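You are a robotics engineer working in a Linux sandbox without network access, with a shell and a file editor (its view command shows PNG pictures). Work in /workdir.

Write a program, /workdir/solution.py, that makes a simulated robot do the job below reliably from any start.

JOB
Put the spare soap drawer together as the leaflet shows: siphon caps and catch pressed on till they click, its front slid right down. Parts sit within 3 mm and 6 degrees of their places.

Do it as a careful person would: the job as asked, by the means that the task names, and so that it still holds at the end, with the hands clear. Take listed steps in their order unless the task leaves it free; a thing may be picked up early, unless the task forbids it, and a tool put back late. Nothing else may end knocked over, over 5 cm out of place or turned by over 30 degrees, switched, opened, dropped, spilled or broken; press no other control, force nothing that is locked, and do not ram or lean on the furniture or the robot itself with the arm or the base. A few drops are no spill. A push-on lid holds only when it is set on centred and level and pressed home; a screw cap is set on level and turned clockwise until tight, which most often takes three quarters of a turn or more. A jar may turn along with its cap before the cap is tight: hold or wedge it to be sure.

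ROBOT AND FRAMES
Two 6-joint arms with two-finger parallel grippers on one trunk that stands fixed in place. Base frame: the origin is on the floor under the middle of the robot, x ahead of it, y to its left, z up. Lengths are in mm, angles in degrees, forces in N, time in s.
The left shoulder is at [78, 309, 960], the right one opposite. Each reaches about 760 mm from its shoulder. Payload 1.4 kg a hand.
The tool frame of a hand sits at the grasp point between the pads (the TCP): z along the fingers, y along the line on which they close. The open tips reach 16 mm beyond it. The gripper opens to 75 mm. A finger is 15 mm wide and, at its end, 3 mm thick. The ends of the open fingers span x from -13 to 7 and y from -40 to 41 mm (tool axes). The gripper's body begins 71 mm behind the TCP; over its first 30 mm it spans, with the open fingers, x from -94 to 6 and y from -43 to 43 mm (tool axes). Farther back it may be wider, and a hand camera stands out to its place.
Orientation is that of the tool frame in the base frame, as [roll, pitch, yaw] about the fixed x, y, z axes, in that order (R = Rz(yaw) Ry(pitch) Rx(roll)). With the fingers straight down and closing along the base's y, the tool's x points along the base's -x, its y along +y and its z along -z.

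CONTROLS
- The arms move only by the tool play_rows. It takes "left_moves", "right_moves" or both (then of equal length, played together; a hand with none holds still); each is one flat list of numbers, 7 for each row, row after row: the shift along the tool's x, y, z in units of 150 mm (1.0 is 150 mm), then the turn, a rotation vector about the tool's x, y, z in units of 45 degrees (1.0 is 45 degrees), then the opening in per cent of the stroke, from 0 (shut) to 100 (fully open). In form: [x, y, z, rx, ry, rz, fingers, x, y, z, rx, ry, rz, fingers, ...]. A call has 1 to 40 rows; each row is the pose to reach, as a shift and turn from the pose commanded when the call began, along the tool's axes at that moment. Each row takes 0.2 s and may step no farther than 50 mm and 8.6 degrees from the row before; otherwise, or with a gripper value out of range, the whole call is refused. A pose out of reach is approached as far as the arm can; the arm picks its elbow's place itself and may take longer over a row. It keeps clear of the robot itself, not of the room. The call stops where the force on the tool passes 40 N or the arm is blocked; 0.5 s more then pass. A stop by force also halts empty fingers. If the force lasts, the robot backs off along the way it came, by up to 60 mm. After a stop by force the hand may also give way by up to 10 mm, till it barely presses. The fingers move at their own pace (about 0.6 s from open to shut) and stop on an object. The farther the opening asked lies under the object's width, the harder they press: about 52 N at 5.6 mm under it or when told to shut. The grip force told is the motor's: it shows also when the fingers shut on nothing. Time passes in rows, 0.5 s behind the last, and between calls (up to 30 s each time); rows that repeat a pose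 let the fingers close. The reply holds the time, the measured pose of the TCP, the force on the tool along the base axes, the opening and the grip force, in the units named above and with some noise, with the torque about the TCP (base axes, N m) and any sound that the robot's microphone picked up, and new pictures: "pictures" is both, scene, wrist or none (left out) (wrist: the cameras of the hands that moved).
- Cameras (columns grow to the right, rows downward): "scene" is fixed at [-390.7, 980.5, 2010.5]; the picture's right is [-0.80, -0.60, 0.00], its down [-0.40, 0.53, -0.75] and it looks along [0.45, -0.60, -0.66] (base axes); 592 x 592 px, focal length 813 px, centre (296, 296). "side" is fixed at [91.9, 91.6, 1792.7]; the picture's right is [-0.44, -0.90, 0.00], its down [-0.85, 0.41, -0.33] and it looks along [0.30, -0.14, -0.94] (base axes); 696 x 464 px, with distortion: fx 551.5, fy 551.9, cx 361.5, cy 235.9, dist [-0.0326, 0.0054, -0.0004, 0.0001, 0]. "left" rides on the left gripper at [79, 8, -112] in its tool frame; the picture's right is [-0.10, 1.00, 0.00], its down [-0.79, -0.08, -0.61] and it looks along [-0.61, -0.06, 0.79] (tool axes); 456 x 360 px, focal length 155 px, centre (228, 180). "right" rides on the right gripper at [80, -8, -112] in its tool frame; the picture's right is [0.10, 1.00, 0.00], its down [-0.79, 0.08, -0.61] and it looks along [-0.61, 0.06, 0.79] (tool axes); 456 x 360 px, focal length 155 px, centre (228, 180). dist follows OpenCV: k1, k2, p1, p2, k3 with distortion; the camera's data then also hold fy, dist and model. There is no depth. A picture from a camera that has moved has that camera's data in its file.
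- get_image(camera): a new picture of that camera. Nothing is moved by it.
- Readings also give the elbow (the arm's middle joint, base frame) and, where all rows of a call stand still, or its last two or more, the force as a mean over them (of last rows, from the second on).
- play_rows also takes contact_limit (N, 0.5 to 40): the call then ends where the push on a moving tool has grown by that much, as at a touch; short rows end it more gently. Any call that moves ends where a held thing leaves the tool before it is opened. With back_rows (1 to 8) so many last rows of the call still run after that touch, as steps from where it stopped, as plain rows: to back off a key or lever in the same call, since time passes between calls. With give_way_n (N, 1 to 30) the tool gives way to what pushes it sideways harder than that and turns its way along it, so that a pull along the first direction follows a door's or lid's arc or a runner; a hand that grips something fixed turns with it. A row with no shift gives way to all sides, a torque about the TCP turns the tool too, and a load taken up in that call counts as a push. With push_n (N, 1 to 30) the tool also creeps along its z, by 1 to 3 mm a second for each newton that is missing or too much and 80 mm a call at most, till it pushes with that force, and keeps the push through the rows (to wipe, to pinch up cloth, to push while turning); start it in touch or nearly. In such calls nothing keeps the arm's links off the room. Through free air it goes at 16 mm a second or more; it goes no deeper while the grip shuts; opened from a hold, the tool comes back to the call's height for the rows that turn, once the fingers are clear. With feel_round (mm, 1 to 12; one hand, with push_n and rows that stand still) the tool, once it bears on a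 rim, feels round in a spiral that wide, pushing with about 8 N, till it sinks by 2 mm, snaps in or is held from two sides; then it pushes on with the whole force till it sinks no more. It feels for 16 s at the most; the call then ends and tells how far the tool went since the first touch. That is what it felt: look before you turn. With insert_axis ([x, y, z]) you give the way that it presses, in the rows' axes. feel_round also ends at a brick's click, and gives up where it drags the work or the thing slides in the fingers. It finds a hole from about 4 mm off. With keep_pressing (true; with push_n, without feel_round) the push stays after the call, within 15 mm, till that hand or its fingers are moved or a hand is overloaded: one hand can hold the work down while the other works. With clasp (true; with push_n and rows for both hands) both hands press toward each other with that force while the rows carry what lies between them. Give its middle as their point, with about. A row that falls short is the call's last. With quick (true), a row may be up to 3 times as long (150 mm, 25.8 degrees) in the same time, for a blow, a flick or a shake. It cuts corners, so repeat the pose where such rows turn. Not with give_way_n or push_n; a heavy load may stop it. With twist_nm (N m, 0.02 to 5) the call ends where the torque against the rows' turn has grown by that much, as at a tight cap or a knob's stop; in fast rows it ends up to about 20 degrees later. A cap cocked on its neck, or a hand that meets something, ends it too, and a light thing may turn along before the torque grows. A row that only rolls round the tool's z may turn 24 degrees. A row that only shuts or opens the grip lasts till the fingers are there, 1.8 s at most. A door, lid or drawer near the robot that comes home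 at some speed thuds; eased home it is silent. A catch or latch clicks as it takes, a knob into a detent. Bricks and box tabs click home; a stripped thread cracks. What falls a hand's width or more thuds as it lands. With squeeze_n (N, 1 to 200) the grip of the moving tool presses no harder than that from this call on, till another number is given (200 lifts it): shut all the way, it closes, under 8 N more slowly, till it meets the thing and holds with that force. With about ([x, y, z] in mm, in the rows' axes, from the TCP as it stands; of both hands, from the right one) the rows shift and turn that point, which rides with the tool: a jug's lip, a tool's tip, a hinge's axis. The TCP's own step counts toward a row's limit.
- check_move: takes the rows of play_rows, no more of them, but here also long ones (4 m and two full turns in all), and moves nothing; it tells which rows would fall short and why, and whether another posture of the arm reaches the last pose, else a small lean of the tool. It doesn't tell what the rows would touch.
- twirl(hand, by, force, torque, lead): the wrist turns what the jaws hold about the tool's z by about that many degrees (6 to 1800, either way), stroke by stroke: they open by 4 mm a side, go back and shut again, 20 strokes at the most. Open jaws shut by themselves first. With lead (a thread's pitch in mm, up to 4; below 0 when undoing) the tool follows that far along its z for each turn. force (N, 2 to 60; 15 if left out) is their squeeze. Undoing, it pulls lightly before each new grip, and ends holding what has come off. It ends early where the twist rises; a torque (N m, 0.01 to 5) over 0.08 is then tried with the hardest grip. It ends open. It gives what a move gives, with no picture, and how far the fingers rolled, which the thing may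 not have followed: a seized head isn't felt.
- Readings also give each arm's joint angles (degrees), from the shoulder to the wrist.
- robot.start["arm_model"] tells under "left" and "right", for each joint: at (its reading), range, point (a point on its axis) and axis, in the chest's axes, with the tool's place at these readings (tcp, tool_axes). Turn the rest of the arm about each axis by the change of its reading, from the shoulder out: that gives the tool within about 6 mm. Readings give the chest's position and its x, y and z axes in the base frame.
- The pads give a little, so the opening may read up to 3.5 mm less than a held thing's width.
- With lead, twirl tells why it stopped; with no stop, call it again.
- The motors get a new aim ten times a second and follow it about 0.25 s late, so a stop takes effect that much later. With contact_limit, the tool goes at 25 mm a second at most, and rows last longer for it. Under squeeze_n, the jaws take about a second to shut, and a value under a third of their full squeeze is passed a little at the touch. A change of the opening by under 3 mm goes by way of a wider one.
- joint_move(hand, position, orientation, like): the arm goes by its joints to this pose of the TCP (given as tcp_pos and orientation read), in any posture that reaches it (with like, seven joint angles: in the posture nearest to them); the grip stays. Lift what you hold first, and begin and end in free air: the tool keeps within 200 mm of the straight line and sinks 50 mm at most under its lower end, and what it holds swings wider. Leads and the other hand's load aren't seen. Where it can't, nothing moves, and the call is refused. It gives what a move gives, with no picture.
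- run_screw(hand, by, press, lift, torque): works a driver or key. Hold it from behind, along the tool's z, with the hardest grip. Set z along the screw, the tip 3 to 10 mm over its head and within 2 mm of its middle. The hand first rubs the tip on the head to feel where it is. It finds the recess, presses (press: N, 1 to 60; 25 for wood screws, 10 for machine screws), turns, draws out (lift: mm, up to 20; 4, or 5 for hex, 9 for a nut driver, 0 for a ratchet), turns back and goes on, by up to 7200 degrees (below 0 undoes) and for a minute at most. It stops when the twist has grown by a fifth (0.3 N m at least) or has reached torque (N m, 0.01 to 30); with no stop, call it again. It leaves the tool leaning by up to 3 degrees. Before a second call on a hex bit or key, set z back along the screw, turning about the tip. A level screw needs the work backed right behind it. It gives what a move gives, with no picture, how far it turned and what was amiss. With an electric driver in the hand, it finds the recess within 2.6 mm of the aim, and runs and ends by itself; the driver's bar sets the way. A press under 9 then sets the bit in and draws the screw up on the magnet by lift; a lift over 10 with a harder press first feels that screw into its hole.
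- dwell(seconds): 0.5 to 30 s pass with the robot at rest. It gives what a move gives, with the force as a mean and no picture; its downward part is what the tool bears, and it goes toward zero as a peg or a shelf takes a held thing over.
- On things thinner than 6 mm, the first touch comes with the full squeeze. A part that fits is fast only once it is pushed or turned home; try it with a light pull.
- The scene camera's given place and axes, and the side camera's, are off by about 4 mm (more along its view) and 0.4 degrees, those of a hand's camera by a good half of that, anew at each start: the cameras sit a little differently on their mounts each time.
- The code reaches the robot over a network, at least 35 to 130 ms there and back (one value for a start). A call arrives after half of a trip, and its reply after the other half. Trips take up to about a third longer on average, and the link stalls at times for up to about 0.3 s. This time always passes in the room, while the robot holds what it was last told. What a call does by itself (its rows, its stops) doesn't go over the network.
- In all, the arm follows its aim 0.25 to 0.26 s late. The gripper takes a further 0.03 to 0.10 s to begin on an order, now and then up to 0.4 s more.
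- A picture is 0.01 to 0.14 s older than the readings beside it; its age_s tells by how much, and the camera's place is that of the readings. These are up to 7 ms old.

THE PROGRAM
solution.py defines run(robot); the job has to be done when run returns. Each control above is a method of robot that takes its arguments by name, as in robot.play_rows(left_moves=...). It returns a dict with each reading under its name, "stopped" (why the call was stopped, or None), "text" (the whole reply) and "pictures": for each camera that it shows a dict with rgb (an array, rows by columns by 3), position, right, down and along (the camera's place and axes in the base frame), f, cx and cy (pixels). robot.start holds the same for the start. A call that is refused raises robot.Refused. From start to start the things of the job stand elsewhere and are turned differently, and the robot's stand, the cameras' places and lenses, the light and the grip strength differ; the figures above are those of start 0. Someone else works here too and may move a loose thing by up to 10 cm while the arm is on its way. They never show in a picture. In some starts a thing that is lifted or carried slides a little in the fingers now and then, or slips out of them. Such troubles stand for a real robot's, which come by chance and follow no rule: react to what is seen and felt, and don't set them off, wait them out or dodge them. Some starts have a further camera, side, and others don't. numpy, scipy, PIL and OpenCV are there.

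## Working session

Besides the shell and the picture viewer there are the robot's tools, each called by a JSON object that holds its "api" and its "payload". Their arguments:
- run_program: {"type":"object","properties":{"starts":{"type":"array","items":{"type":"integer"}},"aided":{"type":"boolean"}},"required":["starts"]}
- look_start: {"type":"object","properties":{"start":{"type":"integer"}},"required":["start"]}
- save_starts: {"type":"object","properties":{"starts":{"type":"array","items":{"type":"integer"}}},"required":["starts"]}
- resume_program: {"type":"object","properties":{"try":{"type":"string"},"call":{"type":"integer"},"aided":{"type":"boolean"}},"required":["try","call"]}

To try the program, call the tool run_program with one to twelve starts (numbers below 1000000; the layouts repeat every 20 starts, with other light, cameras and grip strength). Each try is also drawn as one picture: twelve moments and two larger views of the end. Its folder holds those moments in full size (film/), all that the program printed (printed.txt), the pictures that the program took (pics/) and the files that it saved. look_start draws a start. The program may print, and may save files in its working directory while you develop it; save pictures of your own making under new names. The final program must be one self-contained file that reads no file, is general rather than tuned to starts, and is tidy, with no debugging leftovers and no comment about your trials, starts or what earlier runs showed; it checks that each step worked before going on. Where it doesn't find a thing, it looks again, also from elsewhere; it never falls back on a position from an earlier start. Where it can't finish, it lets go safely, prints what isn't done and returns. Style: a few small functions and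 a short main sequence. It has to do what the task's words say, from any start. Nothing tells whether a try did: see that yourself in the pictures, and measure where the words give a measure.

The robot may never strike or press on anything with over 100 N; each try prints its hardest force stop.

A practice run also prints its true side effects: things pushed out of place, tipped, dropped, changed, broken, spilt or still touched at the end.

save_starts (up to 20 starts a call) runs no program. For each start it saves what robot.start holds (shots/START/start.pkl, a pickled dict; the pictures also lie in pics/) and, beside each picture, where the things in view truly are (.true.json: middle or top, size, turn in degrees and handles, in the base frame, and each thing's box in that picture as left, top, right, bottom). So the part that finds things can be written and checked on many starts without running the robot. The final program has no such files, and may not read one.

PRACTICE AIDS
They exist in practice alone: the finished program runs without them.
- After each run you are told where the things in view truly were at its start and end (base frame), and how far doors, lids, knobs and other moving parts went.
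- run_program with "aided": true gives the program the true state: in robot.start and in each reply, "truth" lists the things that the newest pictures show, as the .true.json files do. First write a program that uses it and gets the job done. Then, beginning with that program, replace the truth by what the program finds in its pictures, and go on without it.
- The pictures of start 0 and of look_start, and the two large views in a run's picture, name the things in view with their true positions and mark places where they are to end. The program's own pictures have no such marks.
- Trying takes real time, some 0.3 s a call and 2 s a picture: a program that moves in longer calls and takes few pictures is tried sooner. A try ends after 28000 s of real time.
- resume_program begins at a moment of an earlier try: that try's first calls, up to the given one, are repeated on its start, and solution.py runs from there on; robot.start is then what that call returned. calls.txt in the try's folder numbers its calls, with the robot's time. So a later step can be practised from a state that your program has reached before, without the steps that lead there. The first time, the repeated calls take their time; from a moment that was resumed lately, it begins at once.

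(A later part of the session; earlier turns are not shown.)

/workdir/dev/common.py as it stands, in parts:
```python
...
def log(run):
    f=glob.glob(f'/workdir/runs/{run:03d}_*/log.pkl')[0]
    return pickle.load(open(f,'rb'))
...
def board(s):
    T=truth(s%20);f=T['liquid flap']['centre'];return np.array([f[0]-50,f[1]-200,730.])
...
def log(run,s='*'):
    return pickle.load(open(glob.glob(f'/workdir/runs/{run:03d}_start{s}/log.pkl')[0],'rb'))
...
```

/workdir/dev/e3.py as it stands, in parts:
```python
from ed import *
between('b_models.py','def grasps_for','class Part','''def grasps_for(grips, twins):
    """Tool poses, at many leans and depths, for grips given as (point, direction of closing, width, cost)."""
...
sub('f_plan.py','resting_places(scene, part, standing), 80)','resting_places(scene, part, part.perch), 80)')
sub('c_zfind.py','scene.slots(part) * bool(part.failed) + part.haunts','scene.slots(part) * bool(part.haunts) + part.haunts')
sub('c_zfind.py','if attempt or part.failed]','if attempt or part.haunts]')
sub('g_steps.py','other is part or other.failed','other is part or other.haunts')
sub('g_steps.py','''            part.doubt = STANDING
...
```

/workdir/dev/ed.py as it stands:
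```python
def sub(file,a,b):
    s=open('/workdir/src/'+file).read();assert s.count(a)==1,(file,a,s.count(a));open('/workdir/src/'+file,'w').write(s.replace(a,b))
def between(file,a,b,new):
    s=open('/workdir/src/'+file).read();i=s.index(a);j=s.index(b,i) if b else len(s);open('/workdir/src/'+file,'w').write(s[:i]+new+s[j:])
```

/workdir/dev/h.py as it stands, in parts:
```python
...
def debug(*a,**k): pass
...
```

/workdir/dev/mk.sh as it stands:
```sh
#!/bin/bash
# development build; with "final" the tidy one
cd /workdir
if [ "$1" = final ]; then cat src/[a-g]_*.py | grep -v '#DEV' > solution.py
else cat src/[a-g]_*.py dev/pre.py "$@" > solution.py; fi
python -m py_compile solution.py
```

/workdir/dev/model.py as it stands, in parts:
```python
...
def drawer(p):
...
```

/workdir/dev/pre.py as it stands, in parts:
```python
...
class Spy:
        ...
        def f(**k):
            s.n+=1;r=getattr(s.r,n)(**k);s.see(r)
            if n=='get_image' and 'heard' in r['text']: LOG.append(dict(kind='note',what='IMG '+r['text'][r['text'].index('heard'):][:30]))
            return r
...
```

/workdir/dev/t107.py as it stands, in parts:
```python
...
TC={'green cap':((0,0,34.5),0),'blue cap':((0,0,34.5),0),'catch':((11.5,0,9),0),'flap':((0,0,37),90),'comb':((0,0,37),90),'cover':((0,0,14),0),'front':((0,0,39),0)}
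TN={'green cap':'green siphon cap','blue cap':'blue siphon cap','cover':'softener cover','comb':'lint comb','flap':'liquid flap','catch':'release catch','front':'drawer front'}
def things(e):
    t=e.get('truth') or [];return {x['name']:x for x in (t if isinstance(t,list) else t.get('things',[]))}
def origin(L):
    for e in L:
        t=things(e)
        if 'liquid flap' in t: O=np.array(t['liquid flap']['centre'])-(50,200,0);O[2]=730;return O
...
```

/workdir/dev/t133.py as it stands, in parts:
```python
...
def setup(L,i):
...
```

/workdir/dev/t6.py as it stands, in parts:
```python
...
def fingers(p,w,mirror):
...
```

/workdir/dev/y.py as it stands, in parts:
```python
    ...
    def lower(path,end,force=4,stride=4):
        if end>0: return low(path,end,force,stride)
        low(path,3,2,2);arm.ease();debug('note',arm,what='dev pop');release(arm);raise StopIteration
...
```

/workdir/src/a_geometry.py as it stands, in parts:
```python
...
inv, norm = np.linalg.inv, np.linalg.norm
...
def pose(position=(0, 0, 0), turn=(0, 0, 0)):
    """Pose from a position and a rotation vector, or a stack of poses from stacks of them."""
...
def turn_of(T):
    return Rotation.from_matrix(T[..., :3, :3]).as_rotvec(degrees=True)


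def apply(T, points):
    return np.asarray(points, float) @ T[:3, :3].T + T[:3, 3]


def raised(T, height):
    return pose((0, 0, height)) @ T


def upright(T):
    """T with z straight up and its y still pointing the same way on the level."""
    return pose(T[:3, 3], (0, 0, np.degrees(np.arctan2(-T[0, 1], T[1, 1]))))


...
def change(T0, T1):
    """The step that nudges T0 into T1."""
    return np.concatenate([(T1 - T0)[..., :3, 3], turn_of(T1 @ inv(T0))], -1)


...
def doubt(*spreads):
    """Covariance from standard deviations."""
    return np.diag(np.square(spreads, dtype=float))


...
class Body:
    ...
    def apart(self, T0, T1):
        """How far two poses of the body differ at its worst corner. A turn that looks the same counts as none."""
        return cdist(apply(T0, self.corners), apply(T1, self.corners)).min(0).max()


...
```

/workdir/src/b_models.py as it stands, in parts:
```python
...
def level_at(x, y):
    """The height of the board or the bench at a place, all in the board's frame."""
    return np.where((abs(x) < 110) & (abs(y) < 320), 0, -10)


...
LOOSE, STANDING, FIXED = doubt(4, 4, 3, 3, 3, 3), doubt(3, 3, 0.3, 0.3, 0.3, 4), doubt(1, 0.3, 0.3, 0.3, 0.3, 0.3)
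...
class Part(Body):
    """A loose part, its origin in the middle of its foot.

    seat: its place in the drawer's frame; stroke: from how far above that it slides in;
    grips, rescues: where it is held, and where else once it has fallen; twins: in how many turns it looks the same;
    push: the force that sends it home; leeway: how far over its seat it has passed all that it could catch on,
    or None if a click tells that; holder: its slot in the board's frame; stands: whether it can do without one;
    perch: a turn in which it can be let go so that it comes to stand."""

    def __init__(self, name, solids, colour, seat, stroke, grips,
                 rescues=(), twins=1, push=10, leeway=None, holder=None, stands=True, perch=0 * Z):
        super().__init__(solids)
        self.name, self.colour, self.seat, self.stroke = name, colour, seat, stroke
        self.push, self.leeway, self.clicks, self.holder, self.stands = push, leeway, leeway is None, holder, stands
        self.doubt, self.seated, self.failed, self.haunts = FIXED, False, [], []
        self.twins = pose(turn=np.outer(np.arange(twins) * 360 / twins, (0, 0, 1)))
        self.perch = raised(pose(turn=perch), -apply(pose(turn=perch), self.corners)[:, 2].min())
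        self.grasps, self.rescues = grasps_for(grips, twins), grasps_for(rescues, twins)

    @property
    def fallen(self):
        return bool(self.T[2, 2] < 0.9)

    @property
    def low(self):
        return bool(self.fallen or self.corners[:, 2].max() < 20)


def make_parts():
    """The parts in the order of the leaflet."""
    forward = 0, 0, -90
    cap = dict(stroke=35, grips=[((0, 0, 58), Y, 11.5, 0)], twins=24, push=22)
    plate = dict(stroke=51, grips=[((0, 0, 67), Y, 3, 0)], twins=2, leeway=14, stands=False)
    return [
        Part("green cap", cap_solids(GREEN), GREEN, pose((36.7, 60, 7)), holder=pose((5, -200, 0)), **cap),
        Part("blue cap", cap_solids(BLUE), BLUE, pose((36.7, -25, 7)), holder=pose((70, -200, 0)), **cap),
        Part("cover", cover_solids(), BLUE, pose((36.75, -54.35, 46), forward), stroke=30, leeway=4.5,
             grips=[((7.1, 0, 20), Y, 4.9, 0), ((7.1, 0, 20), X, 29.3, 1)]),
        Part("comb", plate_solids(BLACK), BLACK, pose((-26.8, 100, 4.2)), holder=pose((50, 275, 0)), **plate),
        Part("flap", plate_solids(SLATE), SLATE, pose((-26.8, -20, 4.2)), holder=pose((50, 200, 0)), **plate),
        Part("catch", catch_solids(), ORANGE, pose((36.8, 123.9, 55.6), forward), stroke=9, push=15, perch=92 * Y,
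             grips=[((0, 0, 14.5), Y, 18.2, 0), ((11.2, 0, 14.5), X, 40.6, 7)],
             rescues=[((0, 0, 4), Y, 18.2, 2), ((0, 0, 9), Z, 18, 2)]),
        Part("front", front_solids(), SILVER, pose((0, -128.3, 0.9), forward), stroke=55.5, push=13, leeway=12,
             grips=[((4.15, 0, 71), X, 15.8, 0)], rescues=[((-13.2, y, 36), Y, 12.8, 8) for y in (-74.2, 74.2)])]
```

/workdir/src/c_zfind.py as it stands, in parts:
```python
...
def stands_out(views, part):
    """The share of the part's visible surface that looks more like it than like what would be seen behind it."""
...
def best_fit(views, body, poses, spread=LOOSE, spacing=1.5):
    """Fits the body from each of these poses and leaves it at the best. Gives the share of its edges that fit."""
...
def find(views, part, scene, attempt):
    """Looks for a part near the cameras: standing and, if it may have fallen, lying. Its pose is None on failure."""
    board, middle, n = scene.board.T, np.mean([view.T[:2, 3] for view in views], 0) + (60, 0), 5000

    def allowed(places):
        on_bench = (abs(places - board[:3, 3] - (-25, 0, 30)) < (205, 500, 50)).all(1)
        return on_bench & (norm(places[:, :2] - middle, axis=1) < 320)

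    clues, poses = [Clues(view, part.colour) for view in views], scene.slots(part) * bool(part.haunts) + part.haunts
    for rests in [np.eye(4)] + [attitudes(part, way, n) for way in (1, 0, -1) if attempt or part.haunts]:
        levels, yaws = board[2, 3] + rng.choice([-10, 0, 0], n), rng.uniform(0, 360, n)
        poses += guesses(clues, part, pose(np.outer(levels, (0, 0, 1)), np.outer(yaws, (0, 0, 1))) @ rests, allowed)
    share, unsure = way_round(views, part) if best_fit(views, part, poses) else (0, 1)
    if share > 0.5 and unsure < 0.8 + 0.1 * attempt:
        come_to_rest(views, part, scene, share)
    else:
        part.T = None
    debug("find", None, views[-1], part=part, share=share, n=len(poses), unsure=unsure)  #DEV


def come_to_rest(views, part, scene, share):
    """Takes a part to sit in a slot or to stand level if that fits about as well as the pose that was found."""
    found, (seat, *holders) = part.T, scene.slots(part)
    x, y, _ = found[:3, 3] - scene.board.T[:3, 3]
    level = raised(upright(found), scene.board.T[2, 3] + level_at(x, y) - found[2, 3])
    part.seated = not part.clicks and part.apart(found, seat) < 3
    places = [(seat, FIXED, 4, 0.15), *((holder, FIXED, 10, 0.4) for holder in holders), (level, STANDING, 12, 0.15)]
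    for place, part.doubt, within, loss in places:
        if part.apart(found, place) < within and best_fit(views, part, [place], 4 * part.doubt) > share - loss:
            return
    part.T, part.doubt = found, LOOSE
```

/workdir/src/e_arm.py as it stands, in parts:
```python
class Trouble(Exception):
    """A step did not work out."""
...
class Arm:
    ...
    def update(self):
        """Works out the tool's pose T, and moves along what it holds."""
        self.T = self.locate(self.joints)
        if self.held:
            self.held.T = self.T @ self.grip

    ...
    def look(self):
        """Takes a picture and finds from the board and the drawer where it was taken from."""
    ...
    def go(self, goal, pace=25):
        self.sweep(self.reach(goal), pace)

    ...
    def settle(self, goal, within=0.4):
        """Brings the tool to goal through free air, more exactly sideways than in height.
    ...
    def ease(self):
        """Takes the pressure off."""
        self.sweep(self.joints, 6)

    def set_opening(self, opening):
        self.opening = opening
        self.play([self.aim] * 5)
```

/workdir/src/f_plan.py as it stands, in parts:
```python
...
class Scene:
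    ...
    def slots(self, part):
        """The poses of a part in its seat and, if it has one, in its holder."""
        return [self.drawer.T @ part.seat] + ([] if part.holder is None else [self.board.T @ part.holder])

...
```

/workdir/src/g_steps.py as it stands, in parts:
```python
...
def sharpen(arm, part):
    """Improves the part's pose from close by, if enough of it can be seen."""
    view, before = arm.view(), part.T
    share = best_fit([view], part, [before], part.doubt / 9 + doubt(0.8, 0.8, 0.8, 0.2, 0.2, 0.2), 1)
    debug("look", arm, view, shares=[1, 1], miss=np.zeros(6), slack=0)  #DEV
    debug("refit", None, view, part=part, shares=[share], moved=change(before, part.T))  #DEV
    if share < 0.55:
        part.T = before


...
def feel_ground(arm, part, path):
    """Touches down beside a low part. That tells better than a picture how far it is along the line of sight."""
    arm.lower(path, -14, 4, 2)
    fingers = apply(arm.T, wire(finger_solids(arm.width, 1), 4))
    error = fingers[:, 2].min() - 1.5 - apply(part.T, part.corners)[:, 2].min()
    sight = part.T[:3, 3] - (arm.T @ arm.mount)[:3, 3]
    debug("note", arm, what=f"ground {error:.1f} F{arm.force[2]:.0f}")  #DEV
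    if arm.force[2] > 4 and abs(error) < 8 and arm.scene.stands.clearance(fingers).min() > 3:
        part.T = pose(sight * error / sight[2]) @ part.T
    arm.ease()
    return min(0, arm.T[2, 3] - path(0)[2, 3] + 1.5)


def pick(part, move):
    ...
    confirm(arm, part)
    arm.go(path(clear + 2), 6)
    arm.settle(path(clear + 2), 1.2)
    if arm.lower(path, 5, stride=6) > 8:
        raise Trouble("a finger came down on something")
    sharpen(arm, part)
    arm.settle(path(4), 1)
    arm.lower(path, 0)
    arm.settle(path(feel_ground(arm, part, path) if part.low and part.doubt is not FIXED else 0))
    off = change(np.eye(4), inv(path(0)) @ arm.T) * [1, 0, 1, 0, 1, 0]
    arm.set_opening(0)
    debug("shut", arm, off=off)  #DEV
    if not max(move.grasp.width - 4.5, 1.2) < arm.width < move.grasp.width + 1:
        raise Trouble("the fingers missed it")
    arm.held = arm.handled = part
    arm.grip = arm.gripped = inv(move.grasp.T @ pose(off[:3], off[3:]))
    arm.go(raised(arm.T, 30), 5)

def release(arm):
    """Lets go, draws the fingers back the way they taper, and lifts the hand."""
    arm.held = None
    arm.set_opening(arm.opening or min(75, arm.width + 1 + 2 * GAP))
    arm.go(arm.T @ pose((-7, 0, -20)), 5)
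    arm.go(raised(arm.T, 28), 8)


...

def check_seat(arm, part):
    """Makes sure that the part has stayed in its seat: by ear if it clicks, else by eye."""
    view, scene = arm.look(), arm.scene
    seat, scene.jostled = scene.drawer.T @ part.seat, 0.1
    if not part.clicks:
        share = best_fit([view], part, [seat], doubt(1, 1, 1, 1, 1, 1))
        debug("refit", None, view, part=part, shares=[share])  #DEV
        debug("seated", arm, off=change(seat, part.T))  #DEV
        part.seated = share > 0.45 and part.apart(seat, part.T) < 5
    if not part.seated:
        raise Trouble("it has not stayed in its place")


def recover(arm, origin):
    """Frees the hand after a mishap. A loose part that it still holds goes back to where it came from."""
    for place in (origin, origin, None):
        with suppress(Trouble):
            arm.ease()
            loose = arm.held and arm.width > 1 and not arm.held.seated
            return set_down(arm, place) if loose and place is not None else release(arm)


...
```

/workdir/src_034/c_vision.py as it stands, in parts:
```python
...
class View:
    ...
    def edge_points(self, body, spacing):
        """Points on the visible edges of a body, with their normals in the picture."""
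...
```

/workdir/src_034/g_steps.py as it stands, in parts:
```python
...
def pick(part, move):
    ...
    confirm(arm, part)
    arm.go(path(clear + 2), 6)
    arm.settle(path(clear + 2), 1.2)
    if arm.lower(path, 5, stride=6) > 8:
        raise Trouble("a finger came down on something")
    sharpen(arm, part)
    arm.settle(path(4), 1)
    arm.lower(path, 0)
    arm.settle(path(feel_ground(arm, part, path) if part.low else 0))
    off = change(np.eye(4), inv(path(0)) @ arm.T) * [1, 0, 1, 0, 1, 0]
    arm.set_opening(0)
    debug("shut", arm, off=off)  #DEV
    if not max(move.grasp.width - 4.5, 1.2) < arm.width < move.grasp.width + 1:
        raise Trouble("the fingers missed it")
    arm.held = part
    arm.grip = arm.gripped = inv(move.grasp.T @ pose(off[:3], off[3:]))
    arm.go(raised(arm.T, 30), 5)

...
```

```bash
cd /workdir/dev; cat > e4.py <<'E'
from ed import *
between('g_steps.py','def check_seat','def recover','''def press(arm, part, seat):
    """Presses a part home with the tips of the shut fingers."""
    top = apply(seat, Z * part.corners[:, 2].max())
    tool = pose(top - apply(arm.T, 16 * Z)) @ arm.T

    def path(height):
        return raised(tool, height)

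    arm.set_opening(0)
    arm.lower(path, 7)
    arm.settle(path(6), 0.8)
    arm.lower(path, -8, part.push, 3)
    arm.ease()
    arm.go(raised(arm.T, 40), 6)


def check_seat(arm, part):
    """Looks whether the part has stayed in its seat. One that has popped up there is pressed home again."""
    view, scene = arm.look(), arm.scene
    seat, scene.jostled = scene.drawer.T @ part.seat, 0.1
    share = best_fit([view], part, [seat], doubt(1, 1, 1, 1, 1, 1))
    debug("refit", None, view, part=part, shares=[share])  #DEV
    debug("seated", arm, off=change(seat, part.T))  #DEV
    if share > 0.45 and part.apart(seat, part.T) < 5 and not part.seated:
        if part.clicks:
            press(arm, part, seat)
        else:
            part.seated = True
    if not part.seated:
        raise Trouble("it has not stayed in its place")


''')
sub('g_steps.py','''    arm.settle(path(feel_ground(arm, part, path) if part.low and part.doubt is not FIXED else 0))
''','''    arm.settle(path(feel_ground(arm, part, path) if part.low else 0))
''')
sub('g_steps.py','''how far it is along the line of sight."""
''','''how far it is along the line of sight.

    Gives the height on the path at which to grip."""
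    if part.doubt is FIXED:   # on its peg there is no ground, and the fingertips must stay over the peg's foot
        return 2.5
''')
sub('b_models.py','''stands=True, perch=0 * Z):''','''stands=True, leans=(), perch=0):''')
sub('b_models.py','''    perch: a turn in which it can be let go so that it comes to stand."""''','''    leans: other angles about its y at which it rests; perch: one from which, let go, it comes to stand."""''')
sub('b_models.py','''        self.perch = raised(pose(turn=perch), -apply(pose(turn=perch), self.corners)[:, 2].min())
''','''        self.rests, self.perch = [self.leant(angle) for angle in (0, *leans)], self.leant(perch)
''')
sub('b_models.py','''    @property
    def fallen''','''    def leant(self, angle):
        """Its pose on the ground, turned by this angle about its y."""
        T = pose(turn=angle * Y)
        return raised(T, max(0, -apply(T, self.corners)[:, 2].min()))

    @property
    def fallen''')
sub('b_models.py','push=15, perch=92 * Y,','push=15,')
sub('b_models.py','((0, 0, 9), Z, 18, 2)]),','((0, 0, 9), Z, 18, 2)], leans=(30, 180), perch=92),')
between('c_zfind.py','def come_to_rest',None,'''def come_to_rest(views, part, scene, share):
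    """Takes a part to sit in a slot or to rest on the level if that fits about as well as the pose that was found."""
    found, (seat, *holders) = part.T, scene.slots(part)
    x, y, _ = found[:3, 3] - scene.board.T[:3, 3]
    level = raised(upright(found), scene.board.T[2, 3] + level_at(x, y) - found[2, 3])
    part.seated = not part.clicks and part.apart(found, seat) < 3
    choices = ([seat], FIXED, 4, 0.15), (holders, FIXED, 10, 0.4), (level @ part.rests, STANDING, 12, 0.15)
    for places, part.doubt, within, loss in choices:
        near = [place for place in places if part.apart(found, place) < within]
        if near and best_fit(views, part, near, 4 * part.doubt) > share - loss:
            return
    part.T, part.doubt = found, LOOSE
''')
E
python e4.py; cat t133.py; cat t107.py | head -30
```

```text
from vw import *
from lg import f
from t107 import things,TN
def setup(L,i):
    e=L[i];looks=[j for j in range(i) if L[j]['kind']=='look'][-3:];sc=Scene();P=dict((n,T) for n,T in e['poses'] if isinstance(n,str))
    sc.begin(e['poses'][0][1]);sc.drawer.T=e['poses'][1][1]
    for p in sc.parts: p.T=P[p.name]
    part=next(p for p in sc.parts if p.name==e['part']);part.T=None;views=[]
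    for j in looks:
        a=L[j];hand=[Body(finger_solids(a['width'],1 if a['side']=='right' else -1),a['cam']@inv(a['mount'])),Body(palm_solids(a['width']),a['cam']@inv(a['mount']))]
        views.append(View(dict(rgb=a['rgb'],f=a['f'],cx=a['centre'][0],cy=a['centre'][1]),a['cam'],sc.bodies+hand+[sc.surroundings]))
    return sc,part,views
if __name__=='__main__':
    run,s,i=map(int,sys.argv[1:4]);L=log(run,s);sc,part,views=setup(L,i);print(things(L[i]).get(TN[part.name]))
    part.failed=[np.eye(4)];_bf=best_fit
    import h
    def best_fit(views,body,poses,*a,**k):
        if len(poses)>1:
            for T in poses:
                body.T=T;(sh,),(m,),_=fit(views,[body],{body:LOOSE});print('  ',f(body.T[:3,3]),f(body.T[:3,2],2),f(body.T[:3,0],2),'%.2f %.0f %.2f'%(sh,m,stands_out(views,body)))
        return _bf(views,body,poses,*a,**k)
    h.best_fit=best_fit
    for k in range(2):
        part.T=None;find(views,part,sc,0);print('->',part.T is not None and (f(part.T[:3,3]),f(part.T[:3,2],2)))
    c=part.T[:3,3];save('a.png',grid([draw(v,b,8,(*v.project(c),50,50)) for b in ([],[part]) for v in views],3))
from vw import *
from lg import f
TC={'green cap':((0,0,34.5),0),'blue cap':((0,0,34.5),0),'catch':((11.5,0,9),0),'flap':((0,0,37),90),'comb':((0,0,37),90),'cover':((0,0,14),0),'front':((0,0,39),0)}
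TN={'green cap':'green siphon cap','blue cap':'blue siphon cap','cover':'softener cover','comb':'lint comb','flap':'liquid flap','catch':'release catch','front':'drawer front'}
def things(e):
    t=e.get('truth') or [];return {x['name']:x for x in (t if isinstance(t,list) else t.get('things',[]))}
def origin(L):
    for e in L:
        t=things(e)
        if 'liquid flap' in t: O=np.array(t['liquid flap']['centre'])-(50,200,0);O[2]=730;return O
if __name__=='__main__':
  name=sys.argv[2]
  for run in map(int,sys.argv[1].split(',')):
    for d in sorted(glob.glob(f'/workdir/runs/{run:03d}_*')):
        s=int(d.split('start')[-1])
        try: L=log(run,s)
        except Exception: continue
        O=origin(L);n=0
        for i,e in enumerate(L):
            if e['kind']=='shut': n=0;off=e['off']
            if e['kind']=='grip' and e['held']==name:
                n+=1
                r=L[i+1];t=things(r).get(TN[name])
                if not t or n>2: continue
                B=r['poses'][0][1];T=r['pT'];err=apply(T,TC[name][0])-B[:3,3]-(np.array(t['centre'])-O)
                U=upright(e['T'])[:3,:3];nxt=next((x for x in L[i:] if x['kind'] in('stop','trouble','plan')),None)
                print(run,s,i,n,'gPG'[e.get('slid',0)],'off',f(off[[0,2,4]]),'slip',f(e['slip'][[0,2,4]]),'wide',f(e['wide'][[0,2,4]]),f(e['shares'],2),'err',f(err@U),'tilt',t['tilt'],'%.0f'%np.degrees(np.arccos(T[2,2])),'->',nxt and (nxt['kind'],round(nxt.get('left',0)),nxt.get('click')))
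```

```bash
cd /workdir/dev; cat > t144.py <<'E'
from t133 import *
from t107 import origin,TC
for run in map(int,sys.argv[1].split(',')):
  for d in sorted(glob.glob(f'/workdir/runs/{run:03d}_*')):
    s=int(d.split('start')[-1])
    try: L=log(run,s)
    except Exception: continue
    O=origin(L)
    for i,e in enumerate(L):
        if e.get('part')!='catch' or e['pT'] is None: continue
        t=things(e).get('release catch')
        if not t: continue
        def d(T): return f(apply(T,(11.5,0,9))-e['poses'][0][1][:3,3]-t['centre']+O)+' t%.0f y%.0f'%(np.degrees(np.arccos(T[2,2])),(turn_of(upright(T))[2]-t['yaw']+180)%360-180)
        if e['kind']=='find' and (t['tilt']>5 or e['pT'][2,2]<.995):
            sc,part,views=setup(L,i);part.T=e['pT'];come_to_rest(views,part,sc,e['share'])
            print('F',run,s,i,'true tilt',t['tilt'],'z',t['centre'][2],'sh %.2f'%e['share'],d(e['pT']),'->',d(part.T),part.doubt is STANDING)
        if e['kind']=='refit' and 'moved' in e and e['shares'][0]<.62: print('S',run,s,i,'%.2f'%e['shares'][0],d(e['pT']),t['tilt'])
E
(python t144.py 29,30,31,32 & python t144.py 33,35,36; wait) | sort
```

```text
F 29 6002 487 true tilt 179 z 739.0 sh 0.93 [0.4 0.4 1.3] t178 y-179 -> [0.6 0.6 0.5] t180 y-180 True
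F 31 6102 74 true tilt 90 z 739.0 sh 0.92 [-0.4 -0.3 0.8] t89 y-70 -> [-0.4 -0.3 0.8] t89 y-70 False
F 31 6108 84 true tilt 30 z 737.0 sh 0.62 [-0.6 0.2 2.1] t89 y-73 -> [-0.6 0.2 2.1] t89 y-73 False
F 31 6110 75 true tilt 30 z 737.0 sh 0.61 [0.4 -1.2 1.3] t174 y-179 -> [0.4 -2.0 2.0] t180 y-179 True
F 31 6112 77 true tilt 30 z 737.0 sh 0.68 [-1.1 2.4 -1.7] t93 y-87 -> [-1.1 2.4 -1.7] t93 y-87 False
F 31 6114 91 true tilt 90 z 739.0 sh 0.88 [-0.1 -1.1 1.6] t91 y112 -> [-0.1 -1.1 1.6] t91 y112 False
F 31 6116 100 true tilt 90 z 739.0 sh 0.89 [-0.0 -0.3 1.5] t89 y73 -> [-0.0 -0.3 1.5] t89 y73 False
F 33 6312 495 true tilt 180 z 739.0 sh 0.93 [0.3 -1.0 2.5] t177 y-179 -> [0.2 -1.0 0.8] t180 y-180 True
F 36 6102 141 true tilt 90 z 729.0 sh 0.91 [0.3 0.4 -0.1] t89 y-71 -> [0.3 0.4 -0.1] t89 y-71 False
F 36 6102 205 true tilt 30 z 727.0 sh 0.83 [-1.6 1.7 3.4] t17 y3 -> [2.0 -1.1 -0.7] t30 y-2 True
F 36 6102 637 true tilt 30 z 727.0 sh 0.81 [2.0 -1.6 -1.5] t29 y-5 -> [2.3 -0.7 -0.7] t30 y-2 True
F 36 6102 76 true tilt 90 z 739.0 sh 0.90 [0.3 -0.2 0.3] t86 y-30 -> [0.3 -0.2 0.3] t86 y-30 False
F 36 6102 851 true tilt 29 z 727.0 sh 0.77 [0.2 -0.5 -0.4] t29 y-1 -> [0.1 -0.7 -0.7] t30 y-0 True
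F 36 6104 130 true tilt 30 z 737.0 sh 0.91 [1.1 -0.7 -0.2] t28 y1 -> [0.9 -0.9 -0.2] t30 y-0 True
F 36 6104 756 true tilt 167 z 745.0 sh 0.65 [3.3 4.1 -3.7] t95 y-53 -> [3.3 4.1 -3.7] t95 y-53 False
F 36 6104 794 true tilt 167 z 745.0 sh 0.61 [3.1 24.3 50.3] t1 y17 -> [3.1 24.3 50.3] t1 y17 False
F 36 6104 827 true tilt 167 z 745.0 sh 0.72 [1.1 1.4 -6.0] t38 y-136 -> [1.1 1.4 -6.0] t38 y-136 False
F 36 6104 837 true tilt 167 z 745.0 sh 0.72 [3.8 23.5 47.9] t3 y18 -> [3.8 23.5 47.9] t3 y18 False
F 36 6107 87 true tilt 39 z 738.0 sh 0.93 [-0.7 -0.8 2.0] t34 y8 -> [-0.7 -0.8 2.0] t34 y8 False
F 36 6108 197 true tilt 90 z 729.0 sh 0.86 [0.3 -1.6 -0.7] t89 y-63 -> [0.3 -1.6 -0.7] t89 y-63 False
F 36 6108 85 true tilt 91 z 739.0 sh 0.86 [1.0 -0.2 2.3] t87 y-26 -> [1.0 -0.2 2.3] t87 y-26 False
F 36 6110 75 true tilt 30 z 737.0 sh 0.82 [0.6 0.7 2.2] t33 y0 -> [0.8 0.6 -0.1] t30 y0 True
F 36 6112 254 true tilt 175 z 745.0 sh 0.82 [-1.7 -9.7 -6.0] t0 y-180 -> [-1.8 -9.8 -6.0] t0 y-180 True
F 36 6112 283 true tilt 175 z 745.0 sh 0.76 [-4.1 -2.0 1.6] t3 y25 -> [-4.1 -2.0 1.6] t3 y25 False
F 36 6112 293 true tilt 175 z 745.0 sh 0.83 [-1.2 -2.8 -0.8] t174 y-168 -> [0.1 -5.7 -5.9] t180 y-167 True
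F 36 6112 303 true tilt 175 z 745.0 sh 0.88 [0.1 -0.9 1.7] t179 y-178 -> [4.1 -5.4 -5.9] t180 y-179 True
F 36 6112 314 true tilt 175 z 745.0 sh 0.85 [0.6 -1.0 0.8] t173 y-175 -> [2.5 -3.2 -6.0] t180 y-175 True
F 36 6112 75 true tilt 30 z 737.0 sh 0.89 [0.8 -0.7 -0.0] t29 y1 -> [0.4 -0.9 -0.4] t30 y-0 True
F 36 6114 109 true tilt 90 z 739.0 sh 0.61 [-14.2 4.4 1.2] t0 y-154 -> [-14.2 4.4 1.2] t0 y-154 False
F 36 6114 142 true tilt 90 z 739.0 sh 0.91 [0.3 -0.8 1.4] t89 y65 -> [0.3 -0.8 1.4] t89 y65 False
F 36 6114 207 true tilt 90 z 729.0 sh 0.87 [0.4 -0.6 3.3] t90 y-91 -> [0.4 -0.6 3.3] t90 y-91 False
F 36 6114 363 true tilt 90 z 739.0 sh 0.93 [1.8 -0.5 2.1] t92 y132 -> [1.8 -0.5 2.1] t92 y132 False
F 36 6114 434 true tilt 52 z 734.0 sh 0.71 [1.8 3.9 -2.9] t77 y83 -> [1.8 3.9 -2.9] t77 y83 False
F 36 6114 85 true tilt 90 z 739.0 sh 0.52 [-15.3 5.0 0.4] t0 y-154 -> [-15.3 5.0 0.4] t0 y-154 False
F 36 6116 102 true tilt 180 z 739.0 sh 0.93 [0.2 0.2 3.0] t178 y-179 -> [0.6 0.4 0.7] t180 y180 True
F 36 6116 206 true tilt 180 z 729.0 sh 0.78 [-0.3 0.7 0.8] t177 y-179 -> [0.0 0.6 0.1] t180 y-180 True
F 36 6116 237 true tilt 180 z 729.0 sh 0.86 [-0.5 0.6 2.3] t177 y-179 -> [0.2 0.4 0.2] t180 y179 True
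F 36 6116 299 true tilt 30 z 727.0 sh 0.78 [-0.6 1.3 2.4] t26 y6 -> [-0.1 0.2 -0.3] t30 y3 True
F 36 6116 81 true tilt 180 z 739.0 sh 0.67 [-32.9 14.6 0.0] t0 y-157 -> [-32.5 13.9 0.0] t0 y-157 True
S 29 6007 551 0.61 [-0.5 -2.2 1.1] t0 y0 0
S 29 6015 446 0.60 [-0.3 -0.1 2.4] t3 y2 0
S 30 6105 41 0.55 [-0.1 -0.6 0.8] t0 y-0 0
S 30 6107 41 0.59 [-0.8 -1.4 0.5] t0 y0 0
S 32 6207 521 0.49 [-0.7 -1.7 0.4] t0 y1 0
S 36 6102 724 0.35 [4.6 -5.5 1.7] t0 y-8 30
S 36 6104 697 0.24 [20.9 -38.9 8.2] t3 y4 0
S 36 6114 320 0.55 [0.6 1.5 1.9] t90 y-91 90
S 36 6116 40 0.54 [-1.1 0.2 0.4] t0 y0 0
```

```bash
cd /workdir/dev; cat > t145.py <<'E'
from t133 import *
from t107 import origin,TC
import h
for x in sys.argv[1:]:
    run,s,i=map(int,x.split(':'));L=log(run,s);O=origin(L);e=L[i];t=things(e).get('release catch')
    def d(T): return 'None' if T is None else f(apply(T,(11.5,0,9))-e['poses'][0][1][:3,3]-t['centre']+O)+' t%.0f y%.0f'%(np.degrees(np.arccos(T[2,2])),(turn_of(upright(T))[2]-t['yaw']+180)%360-180)
    sc,part,views=setup(L,i);first=next(a['pT'] for a in L if a['kind']=='find' and a['part']=='catch' and a['pT'] is not None);out=f'{x} true {t["tilt"]} '
    h.debug=lambda *a,**k:R.update(k);R={}
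    part.T=e['pT'];out+='logged stands_out %.2f'%stands_out(views,part)
    for k in range(3):
        part.T=None;part.haunts=[first];find(views,part,sc,0);out+=' | '+d(part.T)+' %.2f'%R['share']+(' so%.2f'%stands_out(views,part) if part.T is not None else '')
    print(out,flush=True)
E
(python t145.py 31:6108:84 31:6110:75 31:6112:77 & python t145.py 36:6114:85 36:6116:81 36:6114:109; wait)
```

```text
36:6114:85 true 90 logged stands_out 0.67 | [-15.6 4.7 0.7] t0 y-154 0.65 so0.67 | None 0.44 | [-15.6 4.7 0.7] t0 y-154 0.77 so0.67
31:6108:84 true 30 logged stands_out 0.93 | [0.0 -0.4 -0.0] t30 y1 0.90 so1.00 | None 0.86 | [0.0 -0.3 0.0] t30 y1 0.87 so1.00
36:6116:81 true 180 logged stands_out 0.71 | [-33.0 14.5 0.0] t0 y-157 0.67 so0.71 | [-32.7 14.6 0.0] t0 y-157 0.71 so0.71 | [-33.0 14.7 0.0] t0 y-157 0.71 so0.71
31:6110:75 true 30 logged stands_out 0.99 | None 0.82 | [0.7 -0.1 -0.1] t30 y0 0.83 so1.00 | [0.7 -0.1 -0.1] t30 y0 0.83 so1.00
36:6114:109 true 90 logged stands_out 0.67 | [-15.4 4.5 1.1] t0 y-154 0.60 so0.67 | [-15.7 4.4 1.2] t0 y-155 0.67 so0.67 | [-15.9 4.4 1.2] t0 y-154 0.59 so0.67
31:6112:77 true 30 logged stands_out 0.91 | [0.3 0.1 -0.5] t30 y1 0.84 so1.00 | [0.3 0.1 -0.5] t30 y1 0.86 so1.00 | [-1.6 1.1 1.8] t0 y7 0.64 so0.96
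```

```bash
cd /workdir/dev; cat > t146.py <<'E'
from t133 import *
from t107 import origin,TC
out=[]
for run in map(int,sys.argv[1].split(',')):
  for d in sorted(glob.glob(f'/workdir/runs/{run:03d}_*')):
    s=int(d.split('start')[-1])
    try: L=log(run,s)
    except Exception: continue
    O=origin(L)
    for i,e in enumerate(L):
        if e['kind']!='find' or e['pT'] is None: continue
        t=things(e).get(TN[e['part']])
        if not t: continue
        sc,part,views=setup(L,i);part.T=e['pT'];n=sum(len(v.edge_points(part,1.5)[0]) for v in views)
        out.append((n,run,s,i,e['part'],round(e['share'],2),round(norm(apply(part.T,TC[e['part']][0])-e['poses'][0][1][:3,3]-t['centre']+O))))
for o in sorted(out)[:14]: print(*o)
E
python t146.py 32,33,35,36
```

```text
14 36 6116 81 catch 0.67 36
15 36 6114 109 catch 0.61 15
20 36 6114 85 catch 0.52 16
24 36 6104 756 catch 0.65 6
51 36 6104 794 catch 0.61 56
52 36 6104 837 catch 0.72 53
61 36 6112 254 catch 0.82 12
69 36 6104 827 catch 0.72 6
76 36 6104 678 catch 0.52 35
77 36 6104 274 catch 0.85 1
78 36 6108 727 catch 0.75 2
94 36 6112 303 catch 0.88 2
94 36 6114 434 catch 0.71 5
132 36 6112 293 catch 0.83 3
```

```bash
cd /workdir/dev; cat > e5.py <<'E'
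from ed import *
sub('c_zfind.py','''    if share > 0.5 and unsure < 0.8 + 0.1 * attempt:
''','''    well_seen = share > 0.5 and sum(len(view.edge_points(part, 1.5)[0]) for view in views) > 85
    if well_seen and unsure < 0.8 + 0.1 * attempt:
''')
sub('g_steps.py','''    if share < 0.55:
        part.T = before
''','''    if share < 0.4 and part.low:
        raise Trouble("it has shifted")
    if share < 0.55:
        part.T = before
''')
E
python e5.py
cat > y.py <<'E'
_insert=insert;POP=[]
def insert(arm,seat):
    if not arm.held.clicks or arm.held.name in POP or arm.held.name=='blue cap': return _insert(arm,seat)
    POP.append(arm.held.name);low=arm.lower;part=arm.held
    def lower(path,end,force=4,stride=4):
        if end>0: return low(path,end,force,stride)
        h=low(path,2.5,3,2)
        if h>4.5: return h
        arm.ease();debug('note',arm,what='dev pop');release(arm);raise StopIteration
    arm.lower=lower
    try: _insert(arm,seat)
    except StopIteration: pass
    finally: del arm.lower
E
cd ..; dev/mk.sh dev/y.py
```

```text
(no output)
```

{"api": "run_program", "payload": {"starts": [7102,7110,7118,7112], "aided": true}}

```text
start 7102: the program ran to its end; ended at 872 s after 566 calls; force stops 0; side effects: none; picture: runs/037_start7102/film.png
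truly, at the start (base frame, mm): softener cover middle [262.0, 68.0, 741.0], turned 81.0 degrees; liquid flap middle [435.0, 120.0, 767.0], turned -90.0 degrees; lint comb middle [435.0, 195.0, 767.0], turned -90.0 degrees; drawer front middle [383.0, -377.0, 769.0], turned 98.0 degrees; blue siphon cap middle [455.0, -280.0, 764.0], turned -90.0 degrees; green siphon cap middle [390.0, -280.0, 764.0], turned -90.0 degrees; release catch middle [317.0, -280.0, 739.0], turned 144.0 degrees
truly, at the end (base frame, mm): softener cover middle [424.0, -134.0, 790.0], turned -90.0 degrees; liquid flap middle [361.0, -101.0, 771.0], turned -90.0 degrees; lint comb middle [359.0, 19.0, 771.0], turned -90.0 degrees; drawer front middle [388.0, -208.0, 770.0], turned -90.0 degrees; blue siphon cap middle [424.0, -105.0, 772.0], turned -60.0 degrees; green siphon cap middle [423.0, -20.0, 772.0], turned 1.0 degrees; release catch middle [423.0, 33.0, 794.0], turned -90.0 degrees; spare soap drawer middle [387.0, -72.0, 762.0], turned -90.0 degrees

start 7110: the program ran to its end; ended at 899 s after 623 calls; force stops 0; side effects: none; picture: runs/037_start7110/film.png
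truly, at the start (base frame, mm): softener cover middle [432.0, 218.0, 740.0], turned -22.0 degrees; liquid flap middle [485.0, 70.0, 767.0], turned -90.0 degrees; lint comb middle [485.0, 145.0, 767.0], turned -90.0 degrees; drawer front middle [435.0, -414.0, 769.0], turned -90.0 degrees; blue siphon cap middle [505.0, -330.0, 764.0], turned -90.0 degrees; green siphon cap middle [412.0, -334.0, 764.0], turned -76.0 degrees; release catch middle [365.0, -337.0, 739.0], turned -90.0 degrees; spare soap drawer middle [435.0, -122.0, 762.0], turned -90.0 degrees; dark work board middle [435.0, -130.0, 734.0], turned -90.0 degrees; drawer leaflet middle [699.0, -108.0, 853.0], turned -88.0 degrees
truly, at the end (base frame, mm): softener cover middle [474.0, -184.0, 790.0], turned -90.0 degrees; liquid flap middle [410.0, -149.0, 771.0], turned -90.0 degrees; lint comb middle [410.0, -30.0, 771.0], turned -90.0 degrees; drawer front middle [436.0, -257.0, 770.0], turned -90.0 degrees; blue siphon cap middle [473.0, -154.0, 772.0], turned -76.0 degrees; green siphon cap middle [473.0, -69.0, 772.0], turned -44.0 degrees; release catch middle [473.0, -17.0, 794.0], turned -90.0 degrees; spare soap drawer middle [436.0, -121.0, 762.0], turned -90.0 degrees; dark work board middle [435.0, -130.0, 734.0], turned -90.0 degrees

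start 7118: the program ran to its end; ended at 837 s after 550 calls; force stops 0; side effects: none; picture: runs/037_start7118/film.png
truly, at the start (base frame, mm): softener cover middle [403.0, 223.0, 739.0], turned -10.0 degrees; liquid flap middle [385.0, 70.0, 767.0], turned -90.0 degrees; lint comb middle [385.0, 145.0, 767.0], turned -90.0 degrees; drawer front middle [335.0, -414.0, 769.0], turned -90.0 degrees; blue siphon cap middle [405.0, -330.0, 764.0], turned -90.0 degrees; green siphon cap middle [340.0, -330.0, 764.0], turned -90.0 degrees; release catch middle [265.0, -337.0, 739.0], turned -90.0 degrees; spare soap drawer middle [335.0, -122.0, 762.0], turned -90.0 degrees; dark work board middle [335.0, -130.0, 734.0], turned -90.0 degrees; drawer leaflet middle [604.0, -56.0, 853.0], turned -93.0 degrees
truly, at the end (base frame, mm): softener cover middle [374.0, -186.0, 790.0], turned -90.0 degrees; liquid flap middle [310.0, -150.0, 771.0], turned -90.0 degrees; lint comb middle [309.0, -31.0, 771.0], turned -90.0 degrees; drawer front middle [337.0, -259.0, 770.0], turned -90.0 degrees; blue siphon cap middle [373.0, -156.0, 772.0], turned -60.0 degrees; green siphon cap middle [373.0, -71.0, 772.0], turned -60.0 degrees; release catch middle [373.0, -18.0, 794.0], turned -90.0 degrees; spare soap drawer middle [336.0, -122.0, 762.0], turned -90.0 degrees; dark work board middle [335.0, -130.0, 734.0], turned -90.0 degrees

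start 7112: the program ran to its end; ended at 879 s after 580 calls; force stops 0; side effects: none; picture: runs/037_start7112/film.png
truly, at the start (base frame, mm): softener cover middle [332.0, 321.0, 741.0], turned -61.0 degrees; liquid flap middle [435.0, 170.0, 767.0], turned -90.0 degrees; lint comb middle [435.0, 245.0, 767.0], turned -90.0 degrees; drawer front middle [385.0, -314.0, 769.0], turned -90.0 degrees; blue siphon cap middle [455.0, -230.0, 764.0], turned -90.0 degrees; green siphon cap middle [390.0, -230.0, 764.0], turned -90.0 degrees; release catch middle [348.0, -237.0, 739.0], turned 121.0 degrees
truly, at the end (base frame, mm): softener cover middle [425.0, -84.0, 790.0], turned -90.0 degrees; liquid flap middle [361.0, -49.0, 771.0], turned -90.0 degrees; lint comb middle [361.0, 71.0, 771.0], turned -90.0 degrees; drawer front middle [387.0, -157.0, 770.0], turned -90.0 degrees; blue siphon cap middle [424.0, -54.0, 772.0], turned -74.0 degrees; green siphon cap middle [424.0, 31.0, 772.0], turned -60.0 degrees; release catch middle [424.0, 84.0, 794.0], turned -90.0 degrees
```

```bash
cd /workdir/dev; python lg.py 37; python - <<'E'
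from vw import *
from lg import f
for s in (7102,7110,7118,7112):
    L=log(37,s)
    for i,e in enumerate(L):
        if e['kind']=='note' and e['what']=='dev pop':
            o=''
            for x in L[i+7:i+45]:
                if x['kind']=='plan': break
                if x['kind']=='play': o+=f" {x['T'][2,3]:.0f}/{x['force'][2]:.0f}"+('*'+x['text'].split('heard')[1][:8] if 'heard' in x['text'] else '')
            print(s,o)
E
```

```text
== start 7102 t 872 cpu 35
 <2 board 0.67> F10green:0.72 F11blue :0.71 F13catch:0.91 F14front:0.90 F23cover:0.97t13
#26 green r4: <100 dev pop>
#143 blue  r3: s214:-0.9*
#224 cover r5: s298:-0.8
#308 comb l3: s391:0.7
#401 flap l4: s472:-1.3
#482 catch r5: <501 ground 3.4 F8> <543 dev pop>
#553 front r5 STOP:
#599 front r5: s682:1.4
== start 7110 t 899 cpu 41
 <3 board 0.71> F11green:0.76 F12blue :0.73 F14catch:0.95 F15front:0.87?0.75 F25cover:0.95t8
#28 green r4: <98 dev pop>
#144 blue  r4: s205:28.9 s226:26.9 s262:-2.5*
#272 cover l3 STOP:
#326 cover r4: s399:-0.0
#409 comb l4: s490:-1.8
#501 flap r11: s575:-0.9
#584 catch r6: <607 ground 0.3 F7> <653 dev pop>
#663 front r5: s736:1.6
== start 7112 t 879 cpu 33
 <2 board 0.79> F10green:0.83 F11blue :0.85 F13catch:0.83 F14front:0.76 F23cover:0.96t6
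#26 green r4: <99 dev pop>
#149 blue  r4: s226:-1.0*
#237 cover l8: s309:3.8
#319 comb l3: s395:0.5
#404 flap l4: P439[1.6 6.0 0.3] s490:-2.4
#500 catch r10: <524 ground -0.1 F5> g541[2.3 -0.6 -0.2] <575 dev pop>
#617 front r5: s692:5.8
== start 7118 t 837 cpu 31
 <2 board 0.89> F10green:0.68 F11blue :0.82 F13catch:0.88 F14front:0.86?0.72 F23cover:0.94t13
#26 green r3: <99 dev pop>
#138 blue  r3: s205:-0.2*
#215 cover l12: s296:-0.4
#307 comb l4: s387:-0.0
#398 flap r4: r412:0.21 s471:0.2
#480 catch r7: <505 ground -0.2 F4> <541 dev pop>
#578 front r5: r592:0.00 s657:1.6
7102  835/-1 837/0 833/0 830/1 830/0 827/1 824/-0 824/0 823/3 823/4 823/4 823/6 822/8 821/10*: snap 821/10 821/9 821/12 821/14 820/13 820/13 820/14 820/15 819/16 819/16 819/17 819/18 819/20 819/22 818/21 818/24 823/2 853/-0 942/1 961/0 962/1
7102  957/2 963/1 963/1
7110  834/0 834/0 834/0 831/1 830/0 830/1 829/0 825/1 826/-1 826/0 826/1 826/2 825/3 825/4 825/8 825/4 825/8 824/7 824/8 823/10*: snap 823/11 823/12 823/13 823/13 823/15 822/15 822/16 822/18 822/19 822/18 822/20 822/21 822/23 825/2 854/-2 941/1 961/0
7110  941/1 960/1 960/0
7118  835/-1 836/-1 835/0 833/-0 830/-0 831/-1 828/-0 827/-0 825/-0 824/2 824/3 824/4 824/5 823/7 823/7 823/9 822/9*: snap 822/13 822/14 821/14 821/15 821/16 821/18 821/20 821/20 820/22 823/2 856/-0 928/1 959/1 959/0
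7118  841/-1 842/2 837/0 834/1 833/1 828/1 825/0 824/0 824/-1 823/-0 822/2 820/2*: snap 820/6 820/5 819/6 819/7 819/10 819/9 819/11 818/12 818/11 818/14 818/14 818/15 821/1 852/-1 927/0 960/0 959/-0
7112  831/-1 835/0 832/0 829/0 825/0 824/1 823/1 823/-0 820/0 820/-0 825/0 824/1 821/0 821/0 818/1 818/3 818/5 818/6 817/7 817/5 817/6 817/7 816/9*: snap 816/9 816/10 816/11 815/12 815/13 815/14 815/16 815/16 814/18 814/18 814/20 814/19 814/20 814/23
7112  843/0 839/0 834/0 832/1 828/1 828/-1 821/-0 819/1 817/0 817/0 815/1*: snap 814/4 815/5 814/3 814/4 814/5 814/8 813/9 813/7 813/9 813/9 813/9 813/12 812/13 812/11 812/13 812/14 812/14 812/17 816/0 854/-1 950/-1 961/2 961/1
```

```bash
cd /workdir; dev/mk.sh final; cp solution.py dev/final_038.py; cp -r src src_038; awk 'length>120' solution.py; grep -n -i 'debug\|DEV\b\|truth\|pickle\|Spy\|open(' solution.py; python -m pyflakes solution.py 2>&1 | head; wc -l solution.py
```

```text
python3.13: No module named pyflakes
1392 solution.py
```

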